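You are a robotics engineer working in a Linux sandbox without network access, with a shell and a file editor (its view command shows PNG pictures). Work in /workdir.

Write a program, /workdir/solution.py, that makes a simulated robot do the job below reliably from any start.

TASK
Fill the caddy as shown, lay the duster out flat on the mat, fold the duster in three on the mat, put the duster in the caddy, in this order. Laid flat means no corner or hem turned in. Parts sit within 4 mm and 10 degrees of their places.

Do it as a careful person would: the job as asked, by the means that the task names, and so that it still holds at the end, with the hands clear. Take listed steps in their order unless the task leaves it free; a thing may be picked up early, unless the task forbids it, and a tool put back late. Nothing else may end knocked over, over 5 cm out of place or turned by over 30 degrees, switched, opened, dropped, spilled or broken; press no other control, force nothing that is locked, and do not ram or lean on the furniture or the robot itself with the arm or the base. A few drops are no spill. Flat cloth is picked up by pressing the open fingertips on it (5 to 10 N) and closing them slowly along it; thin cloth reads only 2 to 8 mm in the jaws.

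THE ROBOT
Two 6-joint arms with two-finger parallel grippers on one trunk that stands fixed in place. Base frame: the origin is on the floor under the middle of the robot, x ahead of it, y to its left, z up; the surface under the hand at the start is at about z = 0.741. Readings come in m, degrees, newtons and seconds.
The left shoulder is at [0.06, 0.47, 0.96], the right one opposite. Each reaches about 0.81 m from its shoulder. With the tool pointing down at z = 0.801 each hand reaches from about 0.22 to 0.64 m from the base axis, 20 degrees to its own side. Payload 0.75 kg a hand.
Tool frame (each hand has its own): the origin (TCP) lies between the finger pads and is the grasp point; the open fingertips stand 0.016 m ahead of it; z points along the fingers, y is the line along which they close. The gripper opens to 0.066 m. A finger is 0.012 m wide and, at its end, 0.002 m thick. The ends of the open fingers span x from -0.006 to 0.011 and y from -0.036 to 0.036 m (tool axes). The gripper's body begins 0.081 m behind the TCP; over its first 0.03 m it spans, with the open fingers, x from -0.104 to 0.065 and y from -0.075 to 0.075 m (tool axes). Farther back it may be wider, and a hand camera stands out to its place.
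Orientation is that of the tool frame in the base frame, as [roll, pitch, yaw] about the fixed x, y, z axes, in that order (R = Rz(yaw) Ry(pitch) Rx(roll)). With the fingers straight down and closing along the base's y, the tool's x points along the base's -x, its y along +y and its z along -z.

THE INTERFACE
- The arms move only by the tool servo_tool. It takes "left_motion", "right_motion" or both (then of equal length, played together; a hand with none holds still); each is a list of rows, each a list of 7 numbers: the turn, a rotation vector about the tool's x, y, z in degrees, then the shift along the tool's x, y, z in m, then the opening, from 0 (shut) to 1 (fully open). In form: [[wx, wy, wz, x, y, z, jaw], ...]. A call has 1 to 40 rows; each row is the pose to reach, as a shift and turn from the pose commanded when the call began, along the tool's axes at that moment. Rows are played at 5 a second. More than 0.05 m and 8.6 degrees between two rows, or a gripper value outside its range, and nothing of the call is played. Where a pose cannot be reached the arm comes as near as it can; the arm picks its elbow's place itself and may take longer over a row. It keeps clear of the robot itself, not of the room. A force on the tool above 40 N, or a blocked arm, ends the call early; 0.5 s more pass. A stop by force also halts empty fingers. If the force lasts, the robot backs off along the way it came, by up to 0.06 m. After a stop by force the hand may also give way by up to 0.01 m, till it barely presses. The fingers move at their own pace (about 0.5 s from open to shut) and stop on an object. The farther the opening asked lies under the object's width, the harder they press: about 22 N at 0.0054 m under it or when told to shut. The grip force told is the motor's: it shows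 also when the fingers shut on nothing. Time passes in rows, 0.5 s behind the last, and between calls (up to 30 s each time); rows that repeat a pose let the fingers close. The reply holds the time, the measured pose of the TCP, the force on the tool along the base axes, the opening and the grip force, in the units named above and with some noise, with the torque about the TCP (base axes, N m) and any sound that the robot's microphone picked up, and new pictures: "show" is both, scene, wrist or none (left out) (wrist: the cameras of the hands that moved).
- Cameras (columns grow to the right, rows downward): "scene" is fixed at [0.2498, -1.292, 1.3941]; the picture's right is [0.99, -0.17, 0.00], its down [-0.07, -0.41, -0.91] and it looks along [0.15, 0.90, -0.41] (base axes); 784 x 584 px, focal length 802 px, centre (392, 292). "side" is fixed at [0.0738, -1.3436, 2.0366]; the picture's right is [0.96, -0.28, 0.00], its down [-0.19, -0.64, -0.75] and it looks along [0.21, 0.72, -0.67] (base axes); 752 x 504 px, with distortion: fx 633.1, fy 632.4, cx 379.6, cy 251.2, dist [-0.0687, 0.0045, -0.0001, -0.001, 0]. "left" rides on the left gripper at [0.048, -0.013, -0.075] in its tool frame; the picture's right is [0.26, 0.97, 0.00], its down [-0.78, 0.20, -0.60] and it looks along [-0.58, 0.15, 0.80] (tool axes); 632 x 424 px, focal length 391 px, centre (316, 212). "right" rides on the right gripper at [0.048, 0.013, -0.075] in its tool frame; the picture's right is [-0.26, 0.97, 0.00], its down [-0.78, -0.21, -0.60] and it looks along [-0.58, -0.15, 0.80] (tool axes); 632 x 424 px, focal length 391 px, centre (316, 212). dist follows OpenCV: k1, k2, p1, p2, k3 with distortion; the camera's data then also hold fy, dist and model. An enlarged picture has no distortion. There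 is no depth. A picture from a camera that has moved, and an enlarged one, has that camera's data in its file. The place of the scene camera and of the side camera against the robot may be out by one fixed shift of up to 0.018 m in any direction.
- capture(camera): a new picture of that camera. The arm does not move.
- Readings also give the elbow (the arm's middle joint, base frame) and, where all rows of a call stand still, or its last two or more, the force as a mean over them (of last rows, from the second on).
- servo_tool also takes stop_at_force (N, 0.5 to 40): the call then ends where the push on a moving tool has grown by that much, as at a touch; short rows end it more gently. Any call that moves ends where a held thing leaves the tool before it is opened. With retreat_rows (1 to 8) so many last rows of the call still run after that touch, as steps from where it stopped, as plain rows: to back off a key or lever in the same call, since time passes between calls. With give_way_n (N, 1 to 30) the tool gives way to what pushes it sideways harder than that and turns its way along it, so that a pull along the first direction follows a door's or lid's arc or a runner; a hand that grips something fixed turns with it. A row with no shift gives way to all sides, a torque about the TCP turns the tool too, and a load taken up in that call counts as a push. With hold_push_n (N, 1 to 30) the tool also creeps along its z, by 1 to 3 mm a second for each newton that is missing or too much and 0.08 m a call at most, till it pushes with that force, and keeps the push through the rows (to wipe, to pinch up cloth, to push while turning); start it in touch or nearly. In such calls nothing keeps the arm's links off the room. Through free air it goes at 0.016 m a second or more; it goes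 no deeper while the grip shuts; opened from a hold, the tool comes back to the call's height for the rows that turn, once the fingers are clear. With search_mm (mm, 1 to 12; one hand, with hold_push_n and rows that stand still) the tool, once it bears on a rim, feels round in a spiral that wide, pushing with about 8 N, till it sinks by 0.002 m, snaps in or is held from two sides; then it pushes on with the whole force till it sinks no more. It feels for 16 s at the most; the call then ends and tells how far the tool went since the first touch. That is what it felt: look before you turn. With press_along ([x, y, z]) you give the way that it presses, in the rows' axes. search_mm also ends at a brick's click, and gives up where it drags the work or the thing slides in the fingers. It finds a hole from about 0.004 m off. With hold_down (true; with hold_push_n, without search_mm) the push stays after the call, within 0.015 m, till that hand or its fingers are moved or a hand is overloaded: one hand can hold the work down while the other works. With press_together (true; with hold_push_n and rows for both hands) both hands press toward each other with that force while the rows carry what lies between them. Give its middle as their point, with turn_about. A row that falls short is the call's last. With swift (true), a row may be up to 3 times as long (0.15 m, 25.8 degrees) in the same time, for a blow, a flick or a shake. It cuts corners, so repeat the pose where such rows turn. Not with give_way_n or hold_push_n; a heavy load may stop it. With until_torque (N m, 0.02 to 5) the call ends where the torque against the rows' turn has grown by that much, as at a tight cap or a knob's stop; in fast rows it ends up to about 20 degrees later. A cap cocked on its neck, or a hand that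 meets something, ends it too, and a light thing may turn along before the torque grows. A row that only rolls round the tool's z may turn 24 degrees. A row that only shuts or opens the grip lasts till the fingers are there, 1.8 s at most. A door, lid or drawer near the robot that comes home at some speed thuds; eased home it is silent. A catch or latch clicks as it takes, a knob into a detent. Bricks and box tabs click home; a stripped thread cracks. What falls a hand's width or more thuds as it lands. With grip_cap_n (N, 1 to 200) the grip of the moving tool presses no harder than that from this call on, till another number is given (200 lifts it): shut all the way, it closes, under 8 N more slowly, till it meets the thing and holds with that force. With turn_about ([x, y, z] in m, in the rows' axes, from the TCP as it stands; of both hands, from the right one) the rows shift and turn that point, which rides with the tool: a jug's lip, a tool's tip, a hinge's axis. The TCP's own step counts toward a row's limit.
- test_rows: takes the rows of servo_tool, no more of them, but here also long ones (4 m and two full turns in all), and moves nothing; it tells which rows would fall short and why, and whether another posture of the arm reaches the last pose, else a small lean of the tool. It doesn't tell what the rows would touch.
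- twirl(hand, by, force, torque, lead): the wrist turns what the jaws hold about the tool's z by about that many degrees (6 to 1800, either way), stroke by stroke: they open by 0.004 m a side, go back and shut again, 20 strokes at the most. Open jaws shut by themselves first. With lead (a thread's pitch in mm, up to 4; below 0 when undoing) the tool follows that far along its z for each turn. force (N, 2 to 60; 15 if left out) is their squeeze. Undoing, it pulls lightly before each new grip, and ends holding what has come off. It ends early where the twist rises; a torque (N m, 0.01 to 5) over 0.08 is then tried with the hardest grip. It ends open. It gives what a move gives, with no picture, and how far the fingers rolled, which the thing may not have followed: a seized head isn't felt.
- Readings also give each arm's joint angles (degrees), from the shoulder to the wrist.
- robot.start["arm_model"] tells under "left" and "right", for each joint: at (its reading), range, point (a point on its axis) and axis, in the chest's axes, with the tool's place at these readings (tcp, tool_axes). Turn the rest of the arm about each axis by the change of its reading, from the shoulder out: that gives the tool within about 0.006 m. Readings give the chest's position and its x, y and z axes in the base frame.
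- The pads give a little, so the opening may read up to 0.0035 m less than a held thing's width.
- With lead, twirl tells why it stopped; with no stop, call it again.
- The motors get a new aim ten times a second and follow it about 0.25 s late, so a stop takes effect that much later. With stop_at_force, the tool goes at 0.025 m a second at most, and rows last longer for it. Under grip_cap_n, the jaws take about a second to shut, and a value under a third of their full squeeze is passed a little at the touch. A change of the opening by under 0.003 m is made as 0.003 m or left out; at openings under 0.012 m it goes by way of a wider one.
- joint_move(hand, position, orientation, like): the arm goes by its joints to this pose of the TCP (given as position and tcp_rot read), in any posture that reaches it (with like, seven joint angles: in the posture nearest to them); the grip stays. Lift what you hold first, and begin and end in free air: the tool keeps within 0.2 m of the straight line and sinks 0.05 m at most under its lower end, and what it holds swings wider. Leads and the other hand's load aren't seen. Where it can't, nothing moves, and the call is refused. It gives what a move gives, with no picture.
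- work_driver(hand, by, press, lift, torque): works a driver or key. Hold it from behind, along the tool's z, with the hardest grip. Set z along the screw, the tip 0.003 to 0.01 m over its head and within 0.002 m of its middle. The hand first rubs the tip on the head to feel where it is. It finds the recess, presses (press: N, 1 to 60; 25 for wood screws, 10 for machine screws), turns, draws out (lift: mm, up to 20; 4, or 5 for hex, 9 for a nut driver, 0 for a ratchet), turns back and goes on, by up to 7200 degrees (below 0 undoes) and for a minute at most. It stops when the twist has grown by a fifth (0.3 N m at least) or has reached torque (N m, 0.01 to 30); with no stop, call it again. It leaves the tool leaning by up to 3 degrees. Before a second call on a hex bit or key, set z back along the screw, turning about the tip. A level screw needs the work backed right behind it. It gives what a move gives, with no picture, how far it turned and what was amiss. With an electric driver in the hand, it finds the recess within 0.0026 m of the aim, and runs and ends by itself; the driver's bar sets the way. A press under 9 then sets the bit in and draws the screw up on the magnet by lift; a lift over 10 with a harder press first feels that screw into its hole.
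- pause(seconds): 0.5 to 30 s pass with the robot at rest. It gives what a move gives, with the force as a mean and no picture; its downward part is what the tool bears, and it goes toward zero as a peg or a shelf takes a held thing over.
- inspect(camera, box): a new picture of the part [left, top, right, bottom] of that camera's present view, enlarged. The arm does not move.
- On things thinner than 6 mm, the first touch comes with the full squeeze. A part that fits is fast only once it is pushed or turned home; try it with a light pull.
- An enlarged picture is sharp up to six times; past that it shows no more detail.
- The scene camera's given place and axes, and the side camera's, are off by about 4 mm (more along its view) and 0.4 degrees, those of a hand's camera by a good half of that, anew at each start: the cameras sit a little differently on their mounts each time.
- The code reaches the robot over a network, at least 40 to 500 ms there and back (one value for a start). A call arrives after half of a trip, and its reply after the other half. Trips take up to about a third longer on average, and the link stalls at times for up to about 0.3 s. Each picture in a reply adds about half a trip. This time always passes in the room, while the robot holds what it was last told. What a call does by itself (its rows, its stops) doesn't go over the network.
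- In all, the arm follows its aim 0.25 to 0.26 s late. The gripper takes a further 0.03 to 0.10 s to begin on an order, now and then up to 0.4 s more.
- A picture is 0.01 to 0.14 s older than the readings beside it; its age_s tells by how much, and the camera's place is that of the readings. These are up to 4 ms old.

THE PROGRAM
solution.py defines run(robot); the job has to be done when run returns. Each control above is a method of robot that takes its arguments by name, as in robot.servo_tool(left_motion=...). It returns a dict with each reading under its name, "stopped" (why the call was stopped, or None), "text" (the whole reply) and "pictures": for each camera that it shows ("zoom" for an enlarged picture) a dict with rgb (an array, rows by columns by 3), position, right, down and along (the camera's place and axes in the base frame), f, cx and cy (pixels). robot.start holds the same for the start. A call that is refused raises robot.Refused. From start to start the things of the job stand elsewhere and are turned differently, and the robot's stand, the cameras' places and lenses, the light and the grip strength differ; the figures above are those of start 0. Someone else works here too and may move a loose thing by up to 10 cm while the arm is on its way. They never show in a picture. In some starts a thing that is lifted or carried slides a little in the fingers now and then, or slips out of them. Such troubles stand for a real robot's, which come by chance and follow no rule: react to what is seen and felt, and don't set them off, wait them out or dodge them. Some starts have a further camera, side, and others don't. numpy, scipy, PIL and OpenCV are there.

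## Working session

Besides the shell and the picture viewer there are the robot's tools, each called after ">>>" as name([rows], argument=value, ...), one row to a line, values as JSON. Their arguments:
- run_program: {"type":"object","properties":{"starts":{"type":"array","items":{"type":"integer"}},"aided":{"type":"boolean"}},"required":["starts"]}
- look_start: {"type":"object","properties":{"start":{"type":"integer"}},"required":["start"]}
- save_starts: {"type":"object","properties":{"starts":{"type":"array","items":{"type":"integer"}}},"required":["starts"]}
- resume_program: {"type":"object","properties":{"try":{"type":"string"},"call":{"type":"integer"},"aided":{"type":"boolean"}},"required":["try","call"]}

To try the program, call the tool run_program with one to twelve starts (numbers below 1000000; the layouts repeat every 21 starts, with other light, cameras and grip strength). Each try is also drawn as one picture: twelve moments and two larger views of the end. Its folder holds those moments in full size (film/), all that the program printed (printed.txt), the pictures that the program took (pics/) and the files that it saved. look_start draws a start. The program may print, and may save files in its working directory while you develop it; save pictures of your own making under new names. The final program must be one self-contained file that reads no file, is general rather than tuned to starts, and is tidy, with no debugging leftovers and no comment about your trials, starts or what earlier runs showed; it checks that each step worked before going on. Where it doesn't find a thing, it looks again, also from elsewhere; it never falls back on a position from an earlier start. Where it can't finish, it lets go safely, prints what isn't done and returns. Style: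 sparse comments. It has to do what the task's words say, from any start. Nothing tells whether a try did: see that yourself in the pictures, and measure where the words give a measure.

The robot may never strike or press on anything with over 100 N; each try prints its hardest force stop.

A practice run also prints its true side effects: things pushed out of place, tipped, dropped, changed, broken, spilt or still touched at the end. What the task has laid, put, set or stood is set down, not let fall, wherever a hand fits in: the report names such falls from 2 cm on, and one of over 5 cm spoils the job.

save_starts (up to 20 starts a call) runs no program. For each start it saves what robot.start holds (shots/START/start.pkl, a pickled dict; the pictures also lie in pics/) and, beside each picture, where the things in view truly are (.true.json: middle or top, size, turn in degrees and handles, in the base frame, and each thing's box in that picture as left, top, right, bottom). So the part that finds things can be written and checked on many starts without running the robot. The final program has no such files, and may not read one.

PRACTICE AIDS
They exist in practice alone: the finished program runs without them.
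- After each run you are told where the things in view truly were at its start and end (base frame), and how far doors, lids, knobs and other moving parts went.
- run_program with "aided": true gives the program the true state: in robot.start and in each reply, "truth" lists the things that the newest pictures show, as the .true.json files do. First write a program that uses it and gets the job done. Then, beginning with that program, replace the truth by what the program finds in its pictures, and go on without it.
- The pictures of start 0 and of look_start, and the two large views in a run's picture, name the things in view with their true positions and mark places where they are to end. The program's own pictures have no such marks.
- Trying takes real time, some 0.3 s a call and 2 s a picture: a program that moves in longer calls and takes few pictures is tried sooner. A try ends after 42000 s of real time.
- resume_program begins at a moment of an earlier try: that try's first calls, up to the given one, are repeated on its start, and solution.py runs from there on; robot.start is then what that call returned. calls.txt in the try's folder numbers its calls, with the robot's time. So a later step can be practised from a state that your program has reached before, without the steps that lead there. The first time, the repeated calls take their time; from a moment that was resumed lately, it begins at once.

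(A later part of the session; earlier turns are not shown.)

```bash
cd /workdir; ls runs runs/*10; cat runs/*_start10/printed.txt
```

```text
runs:
003_start1
004_start1
004_start10

runs/004_start10:
calls.txt
film
film.png
log.pkl
pics
printed.txt
solution.py
  2 t=4.8 w=11  left p [0.3331 0.1397 1.0722] err [ 1.7  0.8 -9.9] [1.1 0.5 0.5] F [-2.2, 3.5, -7.5] [-1.23, 2.09, -6.94] gap 0.0661 0.0
[50.2, 14.0, 0.0, 69.3, 0.4, 96.6, 2.2]
  3 t=6.6 w=16  left p [0.3104 0.1935 0.9475] err [ 1.1 -1.6  2.7] [ 0.1 -0.3 -0.2] F [4.4, -4.8, 4.4] [4.9, -4.93, 3.2] gap 0.0 23.2
[43.2, 11.4, 0.0, 97.9, 8.9, 79.3, -5.5]
  4 t=8.8 w=22  left p [0.2884 0.1601 1.0033] err [  1.    0.5 -10.2] [1.2 0.8 0. ] F [1.5, 0.3, -7.3] [0.34, -0.13, -7.15] gap 0.0658 0.0
[49.1, 5.0, 0.0, 95.1, 8.8, 79.1, 36.7]
  5 t=10.8 w=26  left p [0.3471 0.1145 0.9115] err [-2.2  0.9  2.8] [-0.1 -0.2  0.1] F [-8.8, 9.9, 0.0] [-9.05, 9.22, -0.46] gap 0.0658 0.0
[47.9, 24.4, 0.0, 84.9, 7.6, 72.3, 4.8]
  6 t=12.8 w=31  left p [0.309  0.2173 1.0241] err [-0.  -2.9 -6.3] [ 0.2  0.2 -0.1] F [9.5, -9.0, 1.0] [9.65, -9.55, 2.15] gap 0.0 25.7
[42.3, 4.2, 0.0, 92.3, 5.4, 90.9, 2.1]
  7 t=14.6 w=37  left p [0.3922 0.1761 0.9354] err [-0.7 -0.2  2.9] [-0.4 -0.6 -0.2] F [-13.0, 11.3, -3.2] [-13.12, 9.64, -3.23] gap 0.0655 0.0
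[38.3, 31.5, 0.0, 70.0, 7.1, 95.7, 4.1]
  8 t=16.7 w=42  left p [0.283  0.2241 0.9376] err [ 0.8 -0.4 -4.5] [ 0.3  0.4 -0.1] F [10.2, -9.1, 1.4] [8.13, -8.53, 0.33] gap 0.0655 0.1
[49.7, -2.7, 0.0, 117.6, -3.7, 61.1, 31.8]
  9 t=18.1 w=46  left p [0.2711 0.1659 0.9621] err [0.  0.1 1.8] [-0.4 -0.4  0.2] F [-3.7, 6.9, -2.4] [-4.69, 8.49, -2.66] gap 0.0655 0.0
[58.6, 4.6, 0.0, 103.7, -6.6, 71.5, 47.2]
 10 t=19.9 w=50  left p [0.3664 0.2093 0.9494] err [ 0.5 -1.1  2.1] [-0.5 -0.5  0. ] F [-13.0, 9.4, -2.7] [-11.2, 8.9, -3.41] gap 0.0 25.0
[38.5, 23.7, 0.0, 80.4, 3.8, 94.7, 11.8]
 11 t=21.9 w=57  left p [0.3365 0.1491 1.0848] err [  3.1  -1.  -12. ] [1.2 1.  0.3] F [-0.2, 1.0, -7.5] [0.35, 0.05, -6.89] gap 0.0655 0.1
[45.5, 16.1, 0.0, 64.2, 8.2, 103.5, -4.6]
 12 t=23.5 w=62  left p [0.4003 0.1709 1.0867] err [-2.5  1.   4.8] [-0.3  0.1 -0. ] F [-8.3, 7.0, -3.9] [-8.65, 8.03, -4.63] gap 0.0655 0.0
[43.3, 17.1, 0.0, 62.2, -4.5, 97.0, -20.3]
 13 t=25.3 w=67  left p [0.2824 0.2146 1.0778] err [ 3.  -1.5 -5.1] [ 0.5  0.1 -0.2] F [9.8, -10.9, 4.5] [8.88, -10.43, 3.81] gap 0.0655 0.1
[51.4, 4.1, 0.0, 82.5, -4.4, 105.5, -2.4]
 14 t=27.2 w=72  left p [0.2971 0.0961 1.0546] err [0.3 0.1 2.5] [-0.1 -0.7 -0.2] F [-11.4, 17.8, -9.8] [-10.16, 16.13, -8.75] gap 0.0 25.9
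[55.9, 29.2, 0.0, 50.3, 4.2, 115.3, 23.0]
 15 t=29.6 w=77  left p [0.3029 0.449  1.0511] err [ 2.9 -1.   1.1] [-0.6  0.6 -0.1] F [10.0, -1.4, 5.6]  gap 0.0 26.1
 16 t=32.3 w=86  right p [ 0.3619 -0.1655  0.9256] err [-3.1 -4.   2.3] [ 0.2  0.2 -0.3] F [-10.1, -9.9, -1.7] [-9.47, -9.4, -1.66] gap 0.0661 0.0
[44.2, 18.4, 0.0, 91.3, 2.4, 71.9, 20.5]
 17 t=34.6 w=93  right p [ 0.3649 -0.2823  1.0802] err [  0.1  -0.4 -10.6] [-0.5  1.3 -0. ] F [-2.5, 0.3, -8.7] [-1.33, -0.1, -7.49] gap 0.0661 0.1
[29.0, 5.6, 0.0, 79.8, 4.9, 103.2, -11.6]
 18 t=37.8 w=100  right p [ 0.3058 -0.1297  1.1209] err [-0.7 -2.8  1.7] [ 0.3 -0.4  0.1] F [-12.8, -15.5, -13.1] [-13.18, -14.63, -12.87] gap 0.0661 0.0
[47.9, 21.6, 0.0, 49.9, 15.0, 117.5, 76.7]
 19 t=39.8 w=105  right p [ 0.2915 -0.1587  1.0479] err [ 2.2  1.6 -5.6] [-0.7  0.7 -0.2] F [10.6, 11.9, 5.0] [9.8, 11.79, 5.46] gap 0.0 25.0
[52.3, 6.5, 0.0, 84.3, 2.0, 90.7, 49.3]
 20 t=42.2 w=112  right p [ 0.3921 -0.2579  1.0328] err [-3.9  0.5  3.8] [ 0.7 -0.  -0.3] F [-14.1, -7.2, -7.3] [-13.12, -7.91, -6.69] gap 0.0661 0.0
[32.1, 13.2, 0.0, 78.4, 1.0, 97.7, -13.4]
 21 t=44.8 w=118  right p [ 0.3019 -0.1336  0.9287] err [1.4 0.9 4.6] [ 0.6 -0.7  0.1] F [4.1, 3.4, 6.1] [2.69, 2.72, 5.32] gap 0.0661 0.1
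[49.0, 19.6, 0.0, 89.9, 11.3, 78.7, 55.0]
 22 t=48.2 w=127  right p [ 0.3873 -0.2738  1.103 ] err [  1.1   2.7 -10.8] [-0.6  1.5  0.1] F [0.2, -0.1, -6.2] [-0.66, 0.36, -7.4] gap 0.0661 0.1
[35.6, 5.2, 0.0, 75.8, -9.0, 99.6, -33.2]
 23 t=52.1 w=136  right p [ 0.346  -0.0802  1.0564] err [ 0.9 -3.6  4.7] [ 0.2 -0.5  0. ] F [-5.0, -6.7, -0.9] [-5.38, -6.77, -1.1] gap 0.0 26.0
[46.1, 24.3, 0.0, 58.6, 18.9, 95.6, 71.7]
 24 t=54.3 w=142  right p [ 0.3875 -0.1355  1.0065] err [-0.3  2.1 -4.8] [-0.2  0.7  0. ] F [7.8, 8.3, 3.8] [10.54, 10.1, 5.0] gap 0.0658 0.0
[41.5, 24.5, 0.0, 66.5, 9.6, 92.4, 27.2]
 25 t=56.0 w=146  right p [ 0.3305 -0.1199  0.9458] err [1.6 0.  4.5] [ 0.9 -0.6 -0.2] F [-2.8, -4.3, 0.6] [1.22, 1.69, 3.47] gap 0.0658 0.1
[52.2, 28.4, 0.0, 72.3, 0.2, 93.1, 39.6]
 26 t=57.8 w=152  right p [ 0.3729 -0.198   1.0252] err [ -1.1   3.  -12.4] [-0.8  1.5 -0.2] F [-2.1, -1.4, -7.7] [-1.94, -0.83, -7.57] gap 0.0 25.9
[42.7, 21.9, 0.0, 67.9, -3.6, 105.5, 21.3]
 27 t=60.0 w=159  right p [ 0.4186 -0.2666  0.9391] err [ 0.4  0.7 -5.2] [-0.2  0.9  0.1] F [12.4, 8.0, 1.5] [13.05, 7.94, 1.3] gap 0.0658 0.1
[28.9, 16.4, 0.0, 91.7, 1.4, 76.2, -26.0]
 28 t=63.4 w=166  right p [ 0.3446 -0.0616  0.9859] err [-1.  -1.9  2. ] [ 0.2 -0.   0.1] F [-9.1, -16.4, -5.1] [-8.75, -15.19, -5.52] gap 0.0658 0.0
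[58.6, 24.9, 0.0, 69.8, -8.7, 80.3, 87.1]
 29 t=66.0 w=174  right p [ 0.335  -0.1149  1.0662] err [-1.4 -1.3  1.6] [ 0.2 -0.4 -0. ] F [-18.0, -16.6, -11.3] [-17.29, -16.18, -9.99] gap 0.0658 0.0
[45.1, 33.3, 0.0, 43.1, 18.9, 120.6, 40.9]
 30 t=68.4 w=179  right p [ 0.3091 -0.2899  1.1174] err [-0.2  2.8 -2.4] [0.1 0.7 0.1] F [9.1, 7.5, 7.4] [8.51, 7.48, 7.71] gap 0.0 25.9
[36.8, -11.0, 0.0, 91.3, -1.5, 96.7, -9.9]
 31 t=70.4 w=183  right p [ 0.3001 -0.4491  1.0483] err [ 0.1  0.9 -1.7] [0.6 0.3 0.6] F [10.4, 1.9, 5.7]  gap 0.0 25.8
time: 70.4
left_position: [0.301, 0.4506, 1.0511]
left_tcp_rot: [-179.2, -0.2, -179.7]
left_wrist_force: [3.0, -0.2, -0.1]
left_moment: [0.03, -0.01, 0.03]
left_finger_gap: 0.0
left_gripper_force: 25.8
left_joint angles: [3.9, -22.0, 0.0, 113.9, 0.8, 88.3, 4.1]
left_elbow: [0.0027, 0.4739, 1.2599]
right_position: [0.3001, -0.4491, 1.0483]
right_tcp_rot: [179.4, -0.3, -179.4]
right_wrist_force: [10.4, 1.9, 5.7]
right_moment: [-0.07, 0.32, 0.05]
right_finger_gap: 0.0
right_gripper_force: 25.8
right_joint angles: [4.4, -22.1, 0.0, 114.4, 0.7, 88.0, 3.7]
right_elbow: [0.002, -0.474, 1.2599]
right joints allow a turn about the tool's z of: [170.0, -170.0]
chest position: [0.0, 0.0, 0.96]
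chest axes: [[1.0, 0.0, 0.0], [0.0, 1.0, 0.0], [0.0, 0.0, 1.0]]
```

```bash
cd /workdir; cat > exp/tools.py <<'EOF'
import numpy as np, cv2, pickle, json, glob, os
from scipy.spatial.transform import Rotation as Rot
np.set_printoptions(precision=4, suppress=True, linewidth=170)
def loadpic(path):
    p=json.load(open(path[:-4]+'.json'))
    for k in('position','right','down','along'): p[k]=np.array(p[k])
    p['rgb']=cv2.imread(path)[:,:,::-1].copy()
    return p
def montage(files,out,cols=4,w=474,labels=None):
    ims=[]
    for i,f in enumerate(files):
        im=cv2.imread(f) if isinstance(f,str) else f
        h=int(w*0.72)
        s=min(w/im.shape[1],h/im.shape[0])
        im=cv2.resize(im,None,fx=s,fy=s,interpolation=cv2.INTER_AREA)
        c=np.zeros((h,w,3),np.uint8); c[:im.shape[0],:im.shape[1]]=im[:h,:w]
        t=labels[i] if labels else (os.path.basename(f)[:-4] if isinstance(f,str) else str(i))
        cv2.putText(c,str(t),(5,20),0,0.6,(0,0,255),2); ims.append(c)
    while len(ims)%cols: ims.append(np.zeros_like(ims[0]))
    cv2.imwrite(out,np.vstack([np.hstack(ims[k:k+cols]) for k in range(0,len(ims),cols)]),[cv2.IMWRITE_JPEG_QUALITY,88] if out.endswith('jpg') else [])
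if __name__=='__main__':
    import sys
    montage(sys.argv[4:],sys.argv[1],int(sys.argv[2]),int(sys.argv[3]))
EOF
python3 exp/tools.py v/m.jpg 5 380 $(ls runs/004_start10/pics/*.png | grep -v 000_)
```

```text
(no output)
```

View /workdir/v/m.jpg

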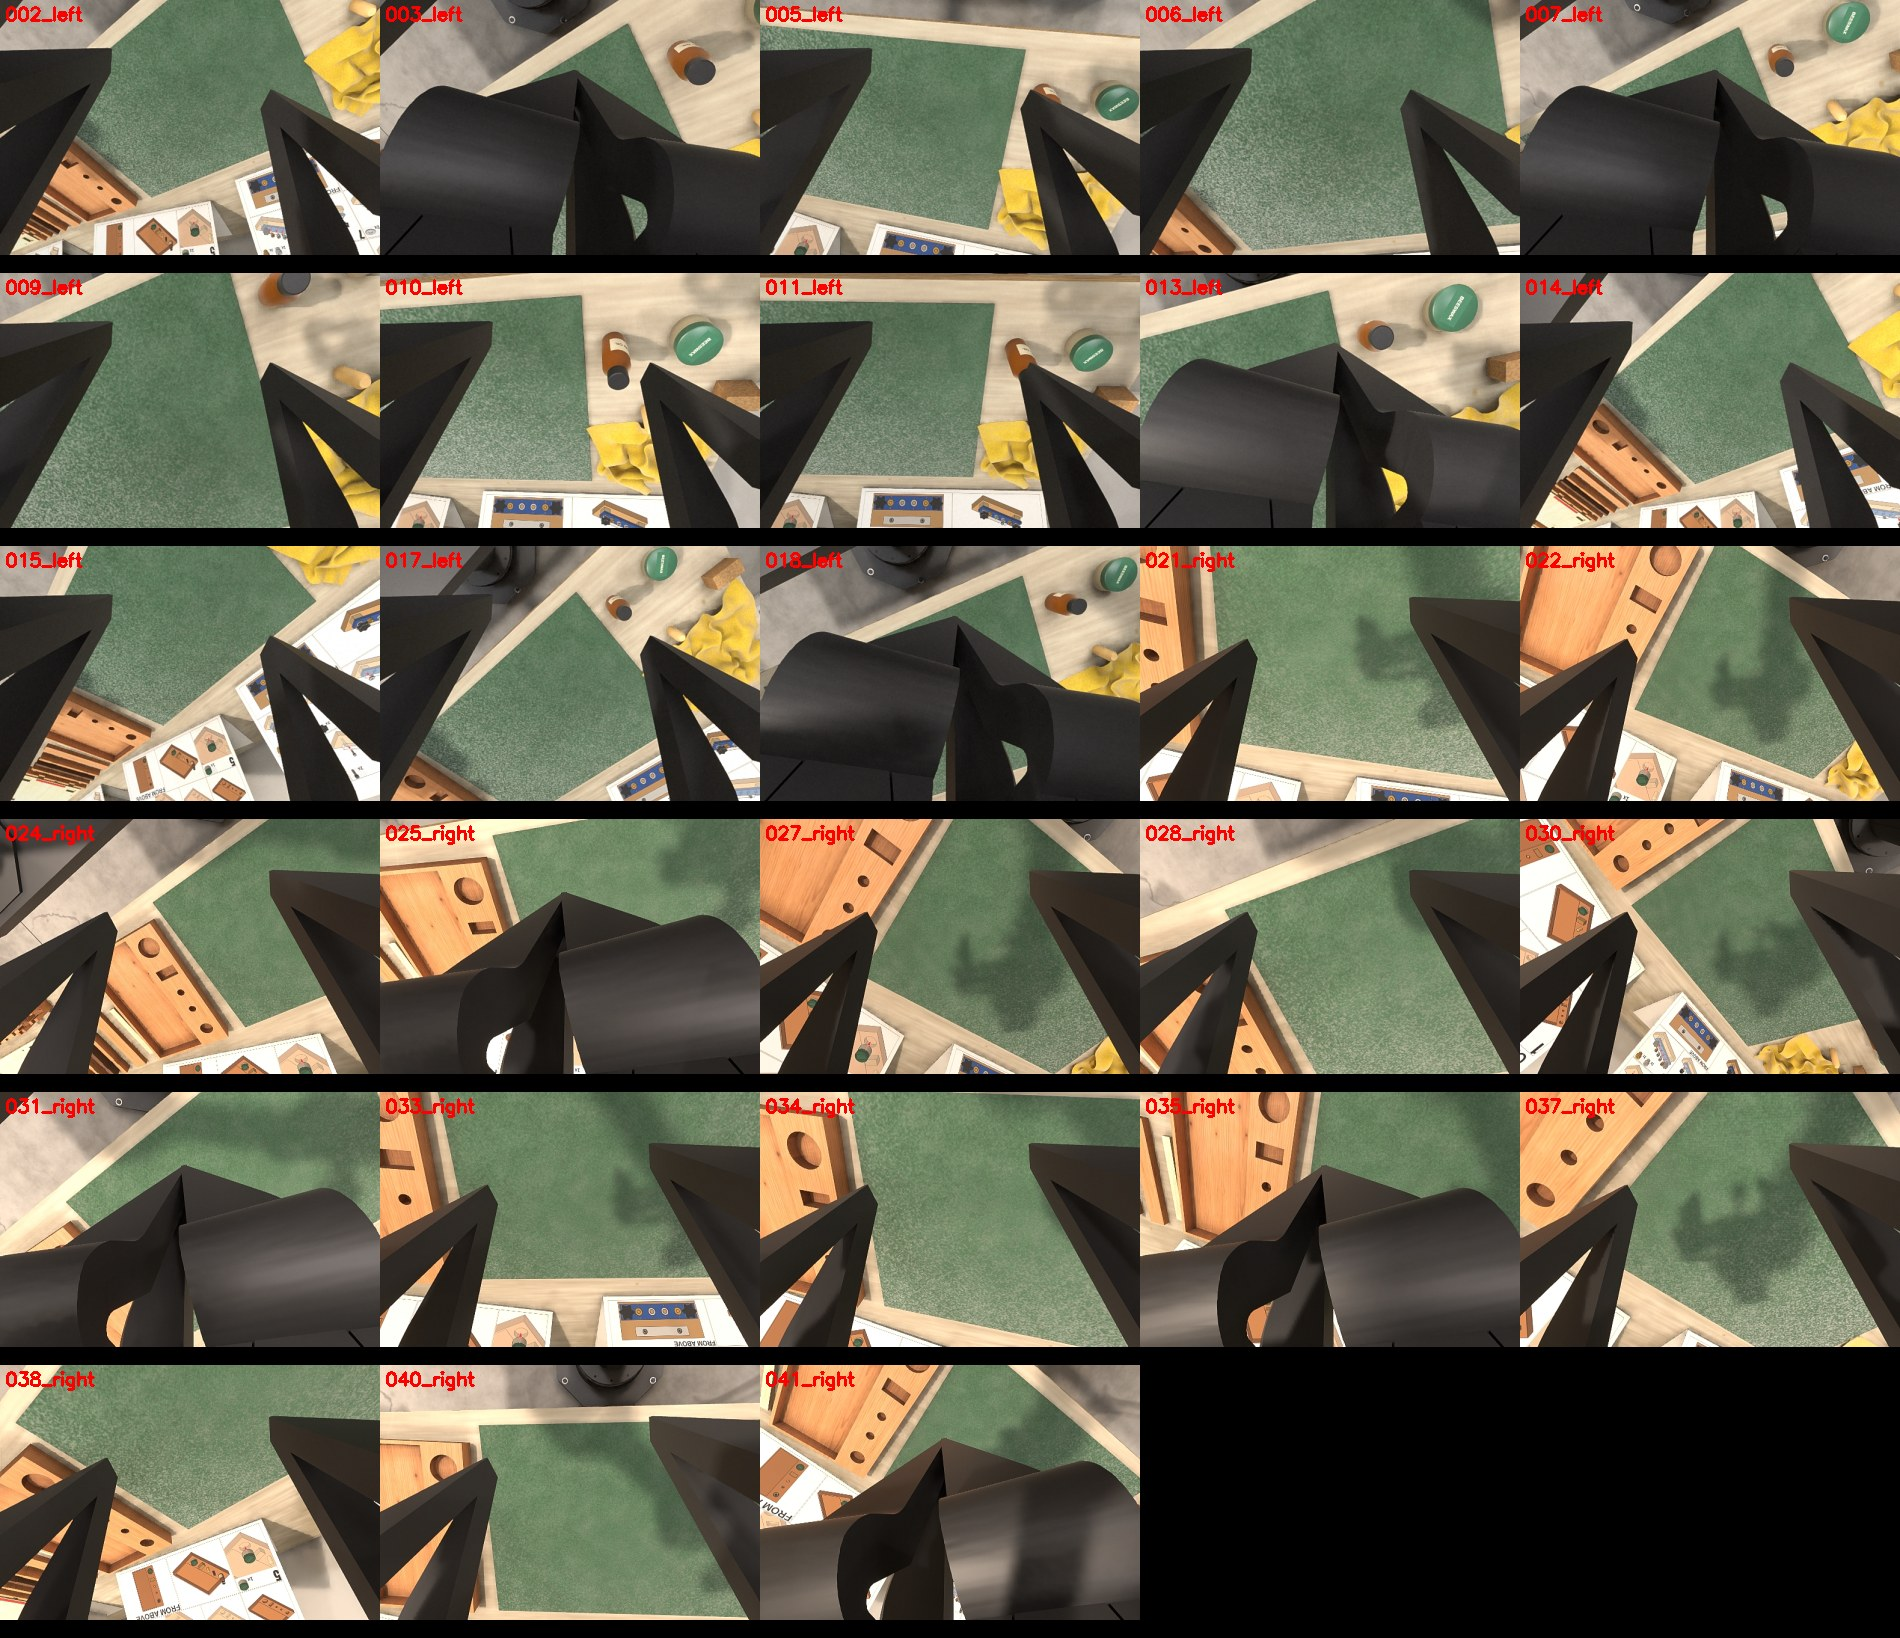

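```bash
cd /workdir; cat > exp/kin.py <<'EOF'
import numpy as np, cv2
from scipy.spatial.transform import Rotation as Rot
from scipy import ndimage as ndi
J=[0,1,3,4,5,6]
def rodr(v): return cv2.Rodrigues(np.asarray(v,float))[0]
class Kin:
    def __init__(s,m):
        s.at=np.radians(np.array(m['at'])[J]); s.pt=np.array(m['point'])[J]+[0,0,0.96]
        s.ax=np.array(m['axis'])[J]; s.ax/=np.linalg.norm(s.ax,axis=1)[:,None]
        s.tcp=np.array(m['tcp'])+[0,0,0.96]; U,_,V=np.linalg.svd(np.array(m['tool_axes']).T); s.R=U@V
    def fk(s,q):
        R=np.eye(3); t=np.zeros(3); A=[];P=[]
        for i in range(6):
            A.append(R@s.ax[i]); P.append(R@s.pt[i]+t)
            r=rodr(s.ax[i]*(q[i]-s.at[i])); t=t+R@(s.pt[i]-r@s.pt[i]); R=R@r
        return R@s.tcp+t,R@s.R,np.array(A),np.array(P)
    def jac(s,q):
        p,R,A,P=s.fk(q); return np.vstack([np.cross(A,p-P).T,A.T])
    def ik(s,p,R,q):
        q=np.array(q,float)
        for _ in range(30):
            p1,R1,A,P=s.fk(q); e=np.r_[p-p1,Rot.from_matrix(R@R1.T).as_rotvec()]
            if np.abs(e).max()<1e-7: break
            Jm=np.vstack([np.cross(A,p1-P).T,A.T]); q+=np.linalg.solve(Jm.T@Jm+1e-7*np.eye(6),Jm.T@e)
        return q
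def camR(p): return np.array([p['right'],p['down'],p['along']]).T
def mat_edges(rgb):
    f=cv2.GaussianBlur(rgb.astype(np.float32),(0,0),1.0)
    r,g,b=f[...,0],f[...,1],f[...,2]
    green=((g-r)/(g+r+10)>0.06)&(g>b*0.9)&(g>35)
    green=cv2.morphologyEx(green.astype(np.uint8),cv2.MORPH_CLOSE,np.ones((5,5),np.uint8))
    green=cv2.morphologyEx(green,cv2.MORPH_OPEN,np.ones((5,5),np.uint8))
    sm=cv2.GaussianBlur(green.astype(np.float32),(0,0),3)
    gy,gx=np.gradient(sm)
    cs,_=cv2.findContours(green,cv2.RETR_EXTERNAL,cv2.CHAIN_APPROX_NONE)
    pts=np.vstack([c[::3,0] for c in cs if len(c)>100]).astype(float)
    H,W=green.shape
    pts=pts[(pts[:,0]>8)&(pts[:,0]<W-9)&(pts[:,1]>8)&(pts[:,1]<H-9)]
    ii=pts.astype(int); n=-np.c_[gx[ii[:,1],ii[:,0]],gy[ii[:,1],ii[:,0]]]; n/=np.linalg.norm(n,axis=1)[:,None]+1e-9
    t=np.arange(-6,6.1,0.25)
    S=pts[:,None]+n[:,None]*t[None,:,None]
    prof=np.stack([ndi.map_coordinates(f[...,k],[S[...,1],S[...,0]],order=1) for k in range(3)],-1)
    i_,o_=prof[:,:8].mean(1),prof[:,-8:].mean(1)
    ok=(o_[:,0]>1.5*i_[:,0])&(o_[:,2]>0.62*o_[:,0])&(o_[:,1]>0.8*o_[:,0])
    d=np.gradient(prof[...,0],axis=1); k=d[:,6:-6].argmax(1)+6
    ar=np.arange(len(k)); a,b_,c=d[ar,k-2],d[ar,k],d[ar,k+2]
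    off=t[k]+0.5*np.clip(0.5*(a-c)/(a-2*b_+c-1e-9),-1,1)
    return (pts+n*off[:,None])[ok]
EOF
cat > exp/fit1.py <<'EOF'
import sys; sys.path.insert(0,'exp')
from tools import *; from kin import *
from scipy.optimize import least_squares
run=sys.argv[1]; st=int(run.split('start')[1])
S=pickle.load(open(f'shots/{st}/start.pkl','rb')); log=pickle.load(open(run+'/log.pkl','rb'))
m=[t for e in log for t in e.get('truth',[]) if t['name']=='mat'][0]['top']
x0,x1,y0,y1=m[0]-.18,m[0]+.18,m[1]-.245,m[1]+.245
for h in('left','right'):
    K=Kin(S['arm_model'][h]); files=[f for f in sorted(glob.glob(run+f'/pics/*_{h}.png')) if '000_' not in f]
    es=[e for e in log if h in e['pictures']]; D=[]
    for e,f in zip(es,files):
        p=loadpic(f); q=np.radians(np.array(e[h+'_joint angles'])[J])
        tp=np.array(e[h+'_position']); tR=Rot.from_euler('xyz',e[h+'_tcp_rot'],degrees=True).as_matrix()
        p1,R1,_,_=K.fk(q)
        qc=K.ik(*e['cmd'][h],q)
        print(os.path.basename(f),'fk diff',((p1-tp)*1e3).round(1),'cam in tool',(tR.T@(p['position']-tp)*1e3).round(1),'q-qc',np.degrees(q-qc).round(2))
        uv=mat_edges(p['rgb']); rays=np.c_[(uv+0.5-[p['cx'],p['cy']])/p['f'],np.ones(len(uv))]
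        D.append(dict(q=q,tp=tp,tR=tR,c=p['position'],C=camR(p),rays=rays,Jm=K.jac(q),f=f,uv=uv))
    def pose(d,x,mode):
        if mode=='joint':
            tw=d['Jm']@x[:6]; Rw=rodr(tw[3:]); 
            p1,R1,_,_=K.fk(d['q']); p2,R2,_,_=K.fk(d['q']+x[:6]); Rw=R2@R1.T; tp=d['tp']+p2-p1
        elif mode=='tool':
            Rw=rodr(d['tR']@x[:3]); tp=d['tp']+x[3:6]
        elif mode=='base':
            Rw=rodr(x[:3]); tp=d['tp']+x[3:6]
        C=Rw@d['C']@rodr(x[6:9]); c=tp+Rw@(d['c']-d['tp']+d['C']@x[9:12])
        return c,C,tp
    def res1(c,C,rays):
        w=rays@C.T; s=(m[2]-c[2])/w[:,2]; P=c+w*s[:,None]
        E=np.c_[P[:,0]-x0,P[:,0]-x1,P[:,1]-y0,P[:,1]-y1]
        return E[np.arange(len(E)),np.abs(E).argmin(1)]*391/np.abs(s)
    for mode in('joint','tool','base'):
        def res(x):
            return np.concatenate([res1(*pose(d,x,mode)[:2],d['rays']) for d in D]+[x[6:9]/0.004*3,x[9:12]/0.002*3])
        x=np.zeros(12)
        for sc in(20,5,1): x=least_squares(res,x,loss='cauchy',f_scale=sc,x_scale=0.01).x
        print(h,mode,np.degrees(x[:3]).round(2),np.degrees(x[3:6]).round(2) if mode=='joint' else (x[3:6]*1e3).round(1),'mount',np.degrees(x[6:9]).round(2),(x[9:]*1e3).round(1))
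        print('   med px',np.array([np.median(np.abs(res1(*pose(d,x,mode)[:2],d['rays']))) for d in D]).round(2))
        if mode=='joint': print('   tcp err',np.array([(pose(d,x,mode)[2]-d['tp'])*1e3 for d in D]).round(1).tolist())
EOF
python3 exp/fit1.py runs/004_start10; python3 exp/fit1.py runs/004_start1 | grep -v "fk diff"
```

```text
002_left.png fk diff [ 0.2  0.  -0.2] cam in tool [ 47.7 -13.4 -75.6] q-qc [-0.12  0.79  0.8  -0.33 -0.35  0.43]
003_left.png fk diff [-0.2 -0.1  0.4] cam in tool [ 48.1 -13.6 -75.2] q-qc [ 0.27  0.   -0.69 -0.34  0.46  0.17]
005_left.png fk diff [ 0.4 -0.   0.3] cam in tool [ 48.3 -13.2 -75.4] q-qc [-0.14  1.29  0.23 -0.13 -0.1  -0.06]
006_left.png fk diff [ 0.1  0.  -0.1] cam in tool [ 47.9 -13.7 -75.2] q-qc [ 0.14 -0.73  0.65 -0.07 -0.21  0.3 ]
007_left.png fk diff [ 0.1  0.7 -0.4] cam in tool [ 48.2 -13.3 -75.4] q-qc [ 0.21  0.7   0.45  0.09 -0.74  0.04]
009_left.png fk diff [0.1 0.2 0.2] cam in tool [ 48.2 -13.6 -75.1] q-qc [ 0.11 -0.76  0.57 -0.12 -0.5  -0.11]
010_left.png fk diff [ 0.1  0.3 -0.4] cam in tool [ 48.4 -13.3 -75.3] q-qc [-0.17  0.81  0.05  0.1  -0.35 -0.3 ]
011_left.png fk diff [-0.1  0.2 -0.6] cam in tool [ 48.2 -13.  -75.1] q-qc [ 0.09 -0.38  0.26 -0.23 -0.3   0.29]
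013_left.png fk diff [-0.1  0.2 -0.4] cam in tool [ 48.2 -13.5 -75.2] q-qc [ 0.04 -0.36  0.1   0.06 -0.38  0.09]
014_left.png fk diff [-0.1  0.1  0.2] cam in tool [ 47.8 -13.5 -75.2] q-qc [-0.12  1.29  0.46 -0.2  -0.26  0.17]
015_left.png fk diff [-0.2 -0.1 -0.5] cam in tool [ 47.5 -13.5 -75.2] q-qc [ 0.   -0.42 -0.23  0.33  0.66  0.03]
017_left.png fk diff [0.3 0.1 0.3] cam in tool [ 47.9 -13.2 -75.3] q-qc [-0.06  0.75  0.03 -0.38 -0.51 -0.29]
018_left.png fk diff [-0.1  0.3  0.3] cam in tool [ 48.4 -13.4 -74.8] q-qc [ 0.21 -0.33 -0.1  -0.64 -0.04 -0.11]
left joint [-1.01  1.52 -1.6 ] [ 3.7  -0.38 -3.9 ] mount [-0.34 -0.   -1.13] [0.1 2.5 0.6]
   med px [0.53 0.25 0.34 1.74 0.25 0.52 0.63 0.61 3.47 0.67 0.45 0.9  0.7 ]
   tcp err [[1.8, -10.2, -2.6], [3.9, -11.5, -0.8], [2.8, -11.6, 0.4], [3.5, -9.7, -2.5], [3.2, -11.6, -0.4], [3.7, -9.0, -3.6], [2.2, -10.8, -1.1], [-0.1, -10.6, -2.8], [3.5, -10.0, -3.6], [2.8, -9.8, -1.3], [3.1, -9.3, -3.9], [0.9, -11.2, -2.7], [1.2, -8.5, -4.1]]
left tool [ 5.24 -0.44  1.89] [ -8.5 -29.2   1. ] mount [-0. -0.  0.] [23.2 12.5 -5.4]
   med px [1.26 0.42 0.26 3.12 0.66 1.15 5.94 6.03 2.31 1.21 0.54 8.28 5.78]
left base [-3.92  1.87  3.33] [-2.3 -9.1 -5.8] mount [ 1.73 -4.11  2.88] [13.5 19.4 -1.1]
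   med px [1.05 0.63 0.37 1.89 1.59 0.49 1.86 4.68 0.25 0.97 2.84 2.04 3.8 ]
021_right.png fk diff [-0.4 -0.2 -0.3] cam in tool [ 47.7  12.4 -75.7] q-qc [-0.18 -1.07  1.26  0.23 -0.12  0.08]
022_right.png fk diff [-0.1  0.4 -0.2] cam in tool [ 47.5  12.7 -75.7] q-qc [-0.09  0.77  1.22  0.14 -0.53 -0.15]
024_right.png fk diff [-0.1 -0.1 -0.3] cam in tool [ 47.6  12.3 -75.9] q-qc [-0.11 -0.98  1.2  -0.28 -0.58 -0.5 ]
025_right.png fk diff [ 0.3 -0.1 -0.3] cam in tool [ 47.6  12.5 -75.8] q-qc [-0.2   1.23 -0.45  0.09  0.24  0.07]
027_right.png fk diff [-0.   0.4  0.2] cam in tool [ 47.9  12.3 -75.7] q-qc [ 0.08 -0.89  0.47  0.67  0.01  0.33]
028_right.png fk diff [-0.3 -0.1 -0.3] cam in tool [ 47.8  12.4 -76. ] q-qc [-0.01 -0.55 -0.09 -0.06 -0.17 -0.15]
030_right.png fk diff [-0.1  0.3 -0. ] cam in tool [ 47.9  12.6 -75.7] q-qc [ 0.07  1.22  0.49  0.42 -0.17 -0.  ]
031_right.png fk diff [0.1 0.2 0.5] cam in tool [ 47.7  12.4 -75.6] q-qc [-0.29 -0.77  0.2  -0.2   0.08 -0.33]
033_right.png fk diff [ 0.1 -0.2 -0. ] cam in tool [ 47.8  12.4 -75.8] q-qc [ 0.04  0.78 -0.24  0.35  0.1   0.13]
034_right.png fk diff [ 0.1 -0.2  0.1] cam in tool [ 47.5  12.2 -75.8] q-qc [-0.23 -0.73  0.17  0.09 -0.43 -0.11]
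035_right.png fk diff [-0.   0.3 -0.3] cam in tool [ 47.9  12.3 -75.8] q-qc [ 0.22  1.49  0.37  0.49 -0.2   0.47]
037_right.png fk diff [-0.1  0.  -0.4] cam in tool [ 47.6  12.6 -75.6] q-qc [-0.08  1.02 -0.35  0.34  0.26 -0.18]
038_right.png fk diff [-0.2  0.2 -0.1] cam in tool [ 47.7  12.7 -75.5] q-qc [-0.02 -0.66  0.72  0.08 -0.28 -0.07]
040_right.png fk diff [ 0.1 -0.2  0.3] cam in tool [ 48.1  12.7 -76. ] q-qc [ 0.04 -0.95  1.16 -0.28 -0.61 -0.13]
041_right.png fk diff [ 0.2 -0.  -0.4] cam in tool [ 47.6  12.1 -75.7] q-qc [ 0.07  0.59 -0.09  0.55  0.06  0.05]
right joint [0.99 0.93 0.06] [-2.77 -0.87 -1.78] mount [0.8  0.55 0.01] [-0.5  8.3  8.3]
   med px [0.67 0.63 0.36 0.43 0.22 0.19 0.54 0.24 0.65 0.89 0.22 0.12 0.31 0.96 1.42]
   tcp err [[2.6, 0.2, -7.5], [5.5, -0.5, -7.2], [4.1, 3.5, -9.5], [4.8, 1.6, -6.8], [4.7, -0.1, -7.2], [2.3, -0.7, -9.0], [6.1, 1.0, -4.9], [3.0, 2.2, -10.9], [3.1, 0.9, -9.5], [3.0, 0.8, -8.0], [4.4, 1.2, -7.0], [3.1, -0.8, -7.2], [2.5, 3.0, -6.5], [2.6, 3.1, -10.8], [6.9, -0.0, -4.7]]
right tool [ 1.28 -0.8  -2.16] [ 15.  -12.   -5.6] mount [0. 0. 0.] [10.5 -6.8  6.7]
   med px [1.17 1.66 2.2  1.4  1.07 2.38 0.67 0.89 1.87 1.47 0.37 7.63 1.05 0.72 0.57]
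right base [-1.81 -2.58  1.92] [ 2.  -1.7 -7.4] mount [ 1.46  0.85 -0.69] [ 2.   7.7 10.6]
   med px [0.59 0.8  0.91 1.21 0.55 1.64 0.9  0.68 0.63 0.46 0.69 1.32 1.22 0.98 4.76]
left joint [ 1.    0.81 -0.69] [-1.11 -1.51  0.54] mount [0.17 0.21 0.02] [-2.   2.   2.3]
   med px [0.35 0.91 2.45 0.67 0.33 3.75 0.44 1.89 2.07 1.11 4.5  1.17 0.9  0.56 0.7 ]
   tcp err [[1.6, -9.0, -3.8], [4.0, -8.6, -1.9], [1.5, -8.4, -6.0], [5.0, -6.7, -3.3], [4.5, -7.4, -2.0], [3.1, -8.0, -3.4], [5.9, -6.8, -2.3], [4.3, -7.4, -4.8], [5.2, -7.8, -0.1], [3.5, -9.2, -0.6], [5.3, -7.0, -4.1], [4.4, -8.1, -3.0], [4.9, -8.5, -1.5], [5.3, -8.0, -1.6], [2.3, -8.7, -4.2]]
left tool [-1.2  -1.47  0.34] [13.9 -9.2  1.7] mount [ 0. -0.  0.] [-3.  -9.8  1.4]
   med px [1.92 0.28 3.37 1.34 0.89 0.85 0.93 0.58 5.67 6.38 0.48 1.73 0.79 1.35 1.69]
left base [-0.02 -2.08 -0.1 ] [ 0.9 -9.  -1.7] mount [-0.26  0.    0.24] [ 0.9 -2.6  4.3]
   med px [0.47 0.55 2.05 2.13 0.82 1.64 1.5  1.12 6.96 8.11 0.89 0.77 0.56 2.59 3.13]
right joint [ 1.61  1.87 -2.09] [-3.92  1.11 -0.  ] mount [0.37 0.94 0.01] [-6.   5.4  4.6]
   med px [0.73 0.81 0.4  0.46 0.31 0.43 0.56 0.53 0.64 0.17 0.26 0.7  1.69]
   tcp err [[3.3, 3.9, -5.0], [5.8, 1.7, -3.0], [4.6, 4.0, -3.1], [5.3, 2.6, -2.8], [2.5, 2.5, -6.9], [5.9, 3.2, -0.2], [0.6, 3.3, -9.9], [1.7, 2.9, -7.6], [1.7, 3.0, -5.7], [3.0, 3.8, -2.9], [5.2, 2.6, -3.8], [0.3, 4.5, -3.9], [7.6, 2.0, 0.6]]
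right tool [ 2.95  2.86 -0.59] [ 14.5 -16.6   4.3] mount [ 0. -0.  0.] [22.9 11.2 12.6]
   med px [ 1.18  0.95  3.49  1.19 10.78  0.61  1.43  0.33 19.3   0.16  3.62  7.92  1.29]
right base [-2.83 -2.57  3.61] [ 4.2  0.1 -4.8] mount [ 0.95 -1.48  1.23] [8.1 6.6 2.2]
   med px [0.59 1.06 0.37 0.44 0.77 1.22 0.75 1.18 0.59 0.59 3.52 1.07 2.83]
```

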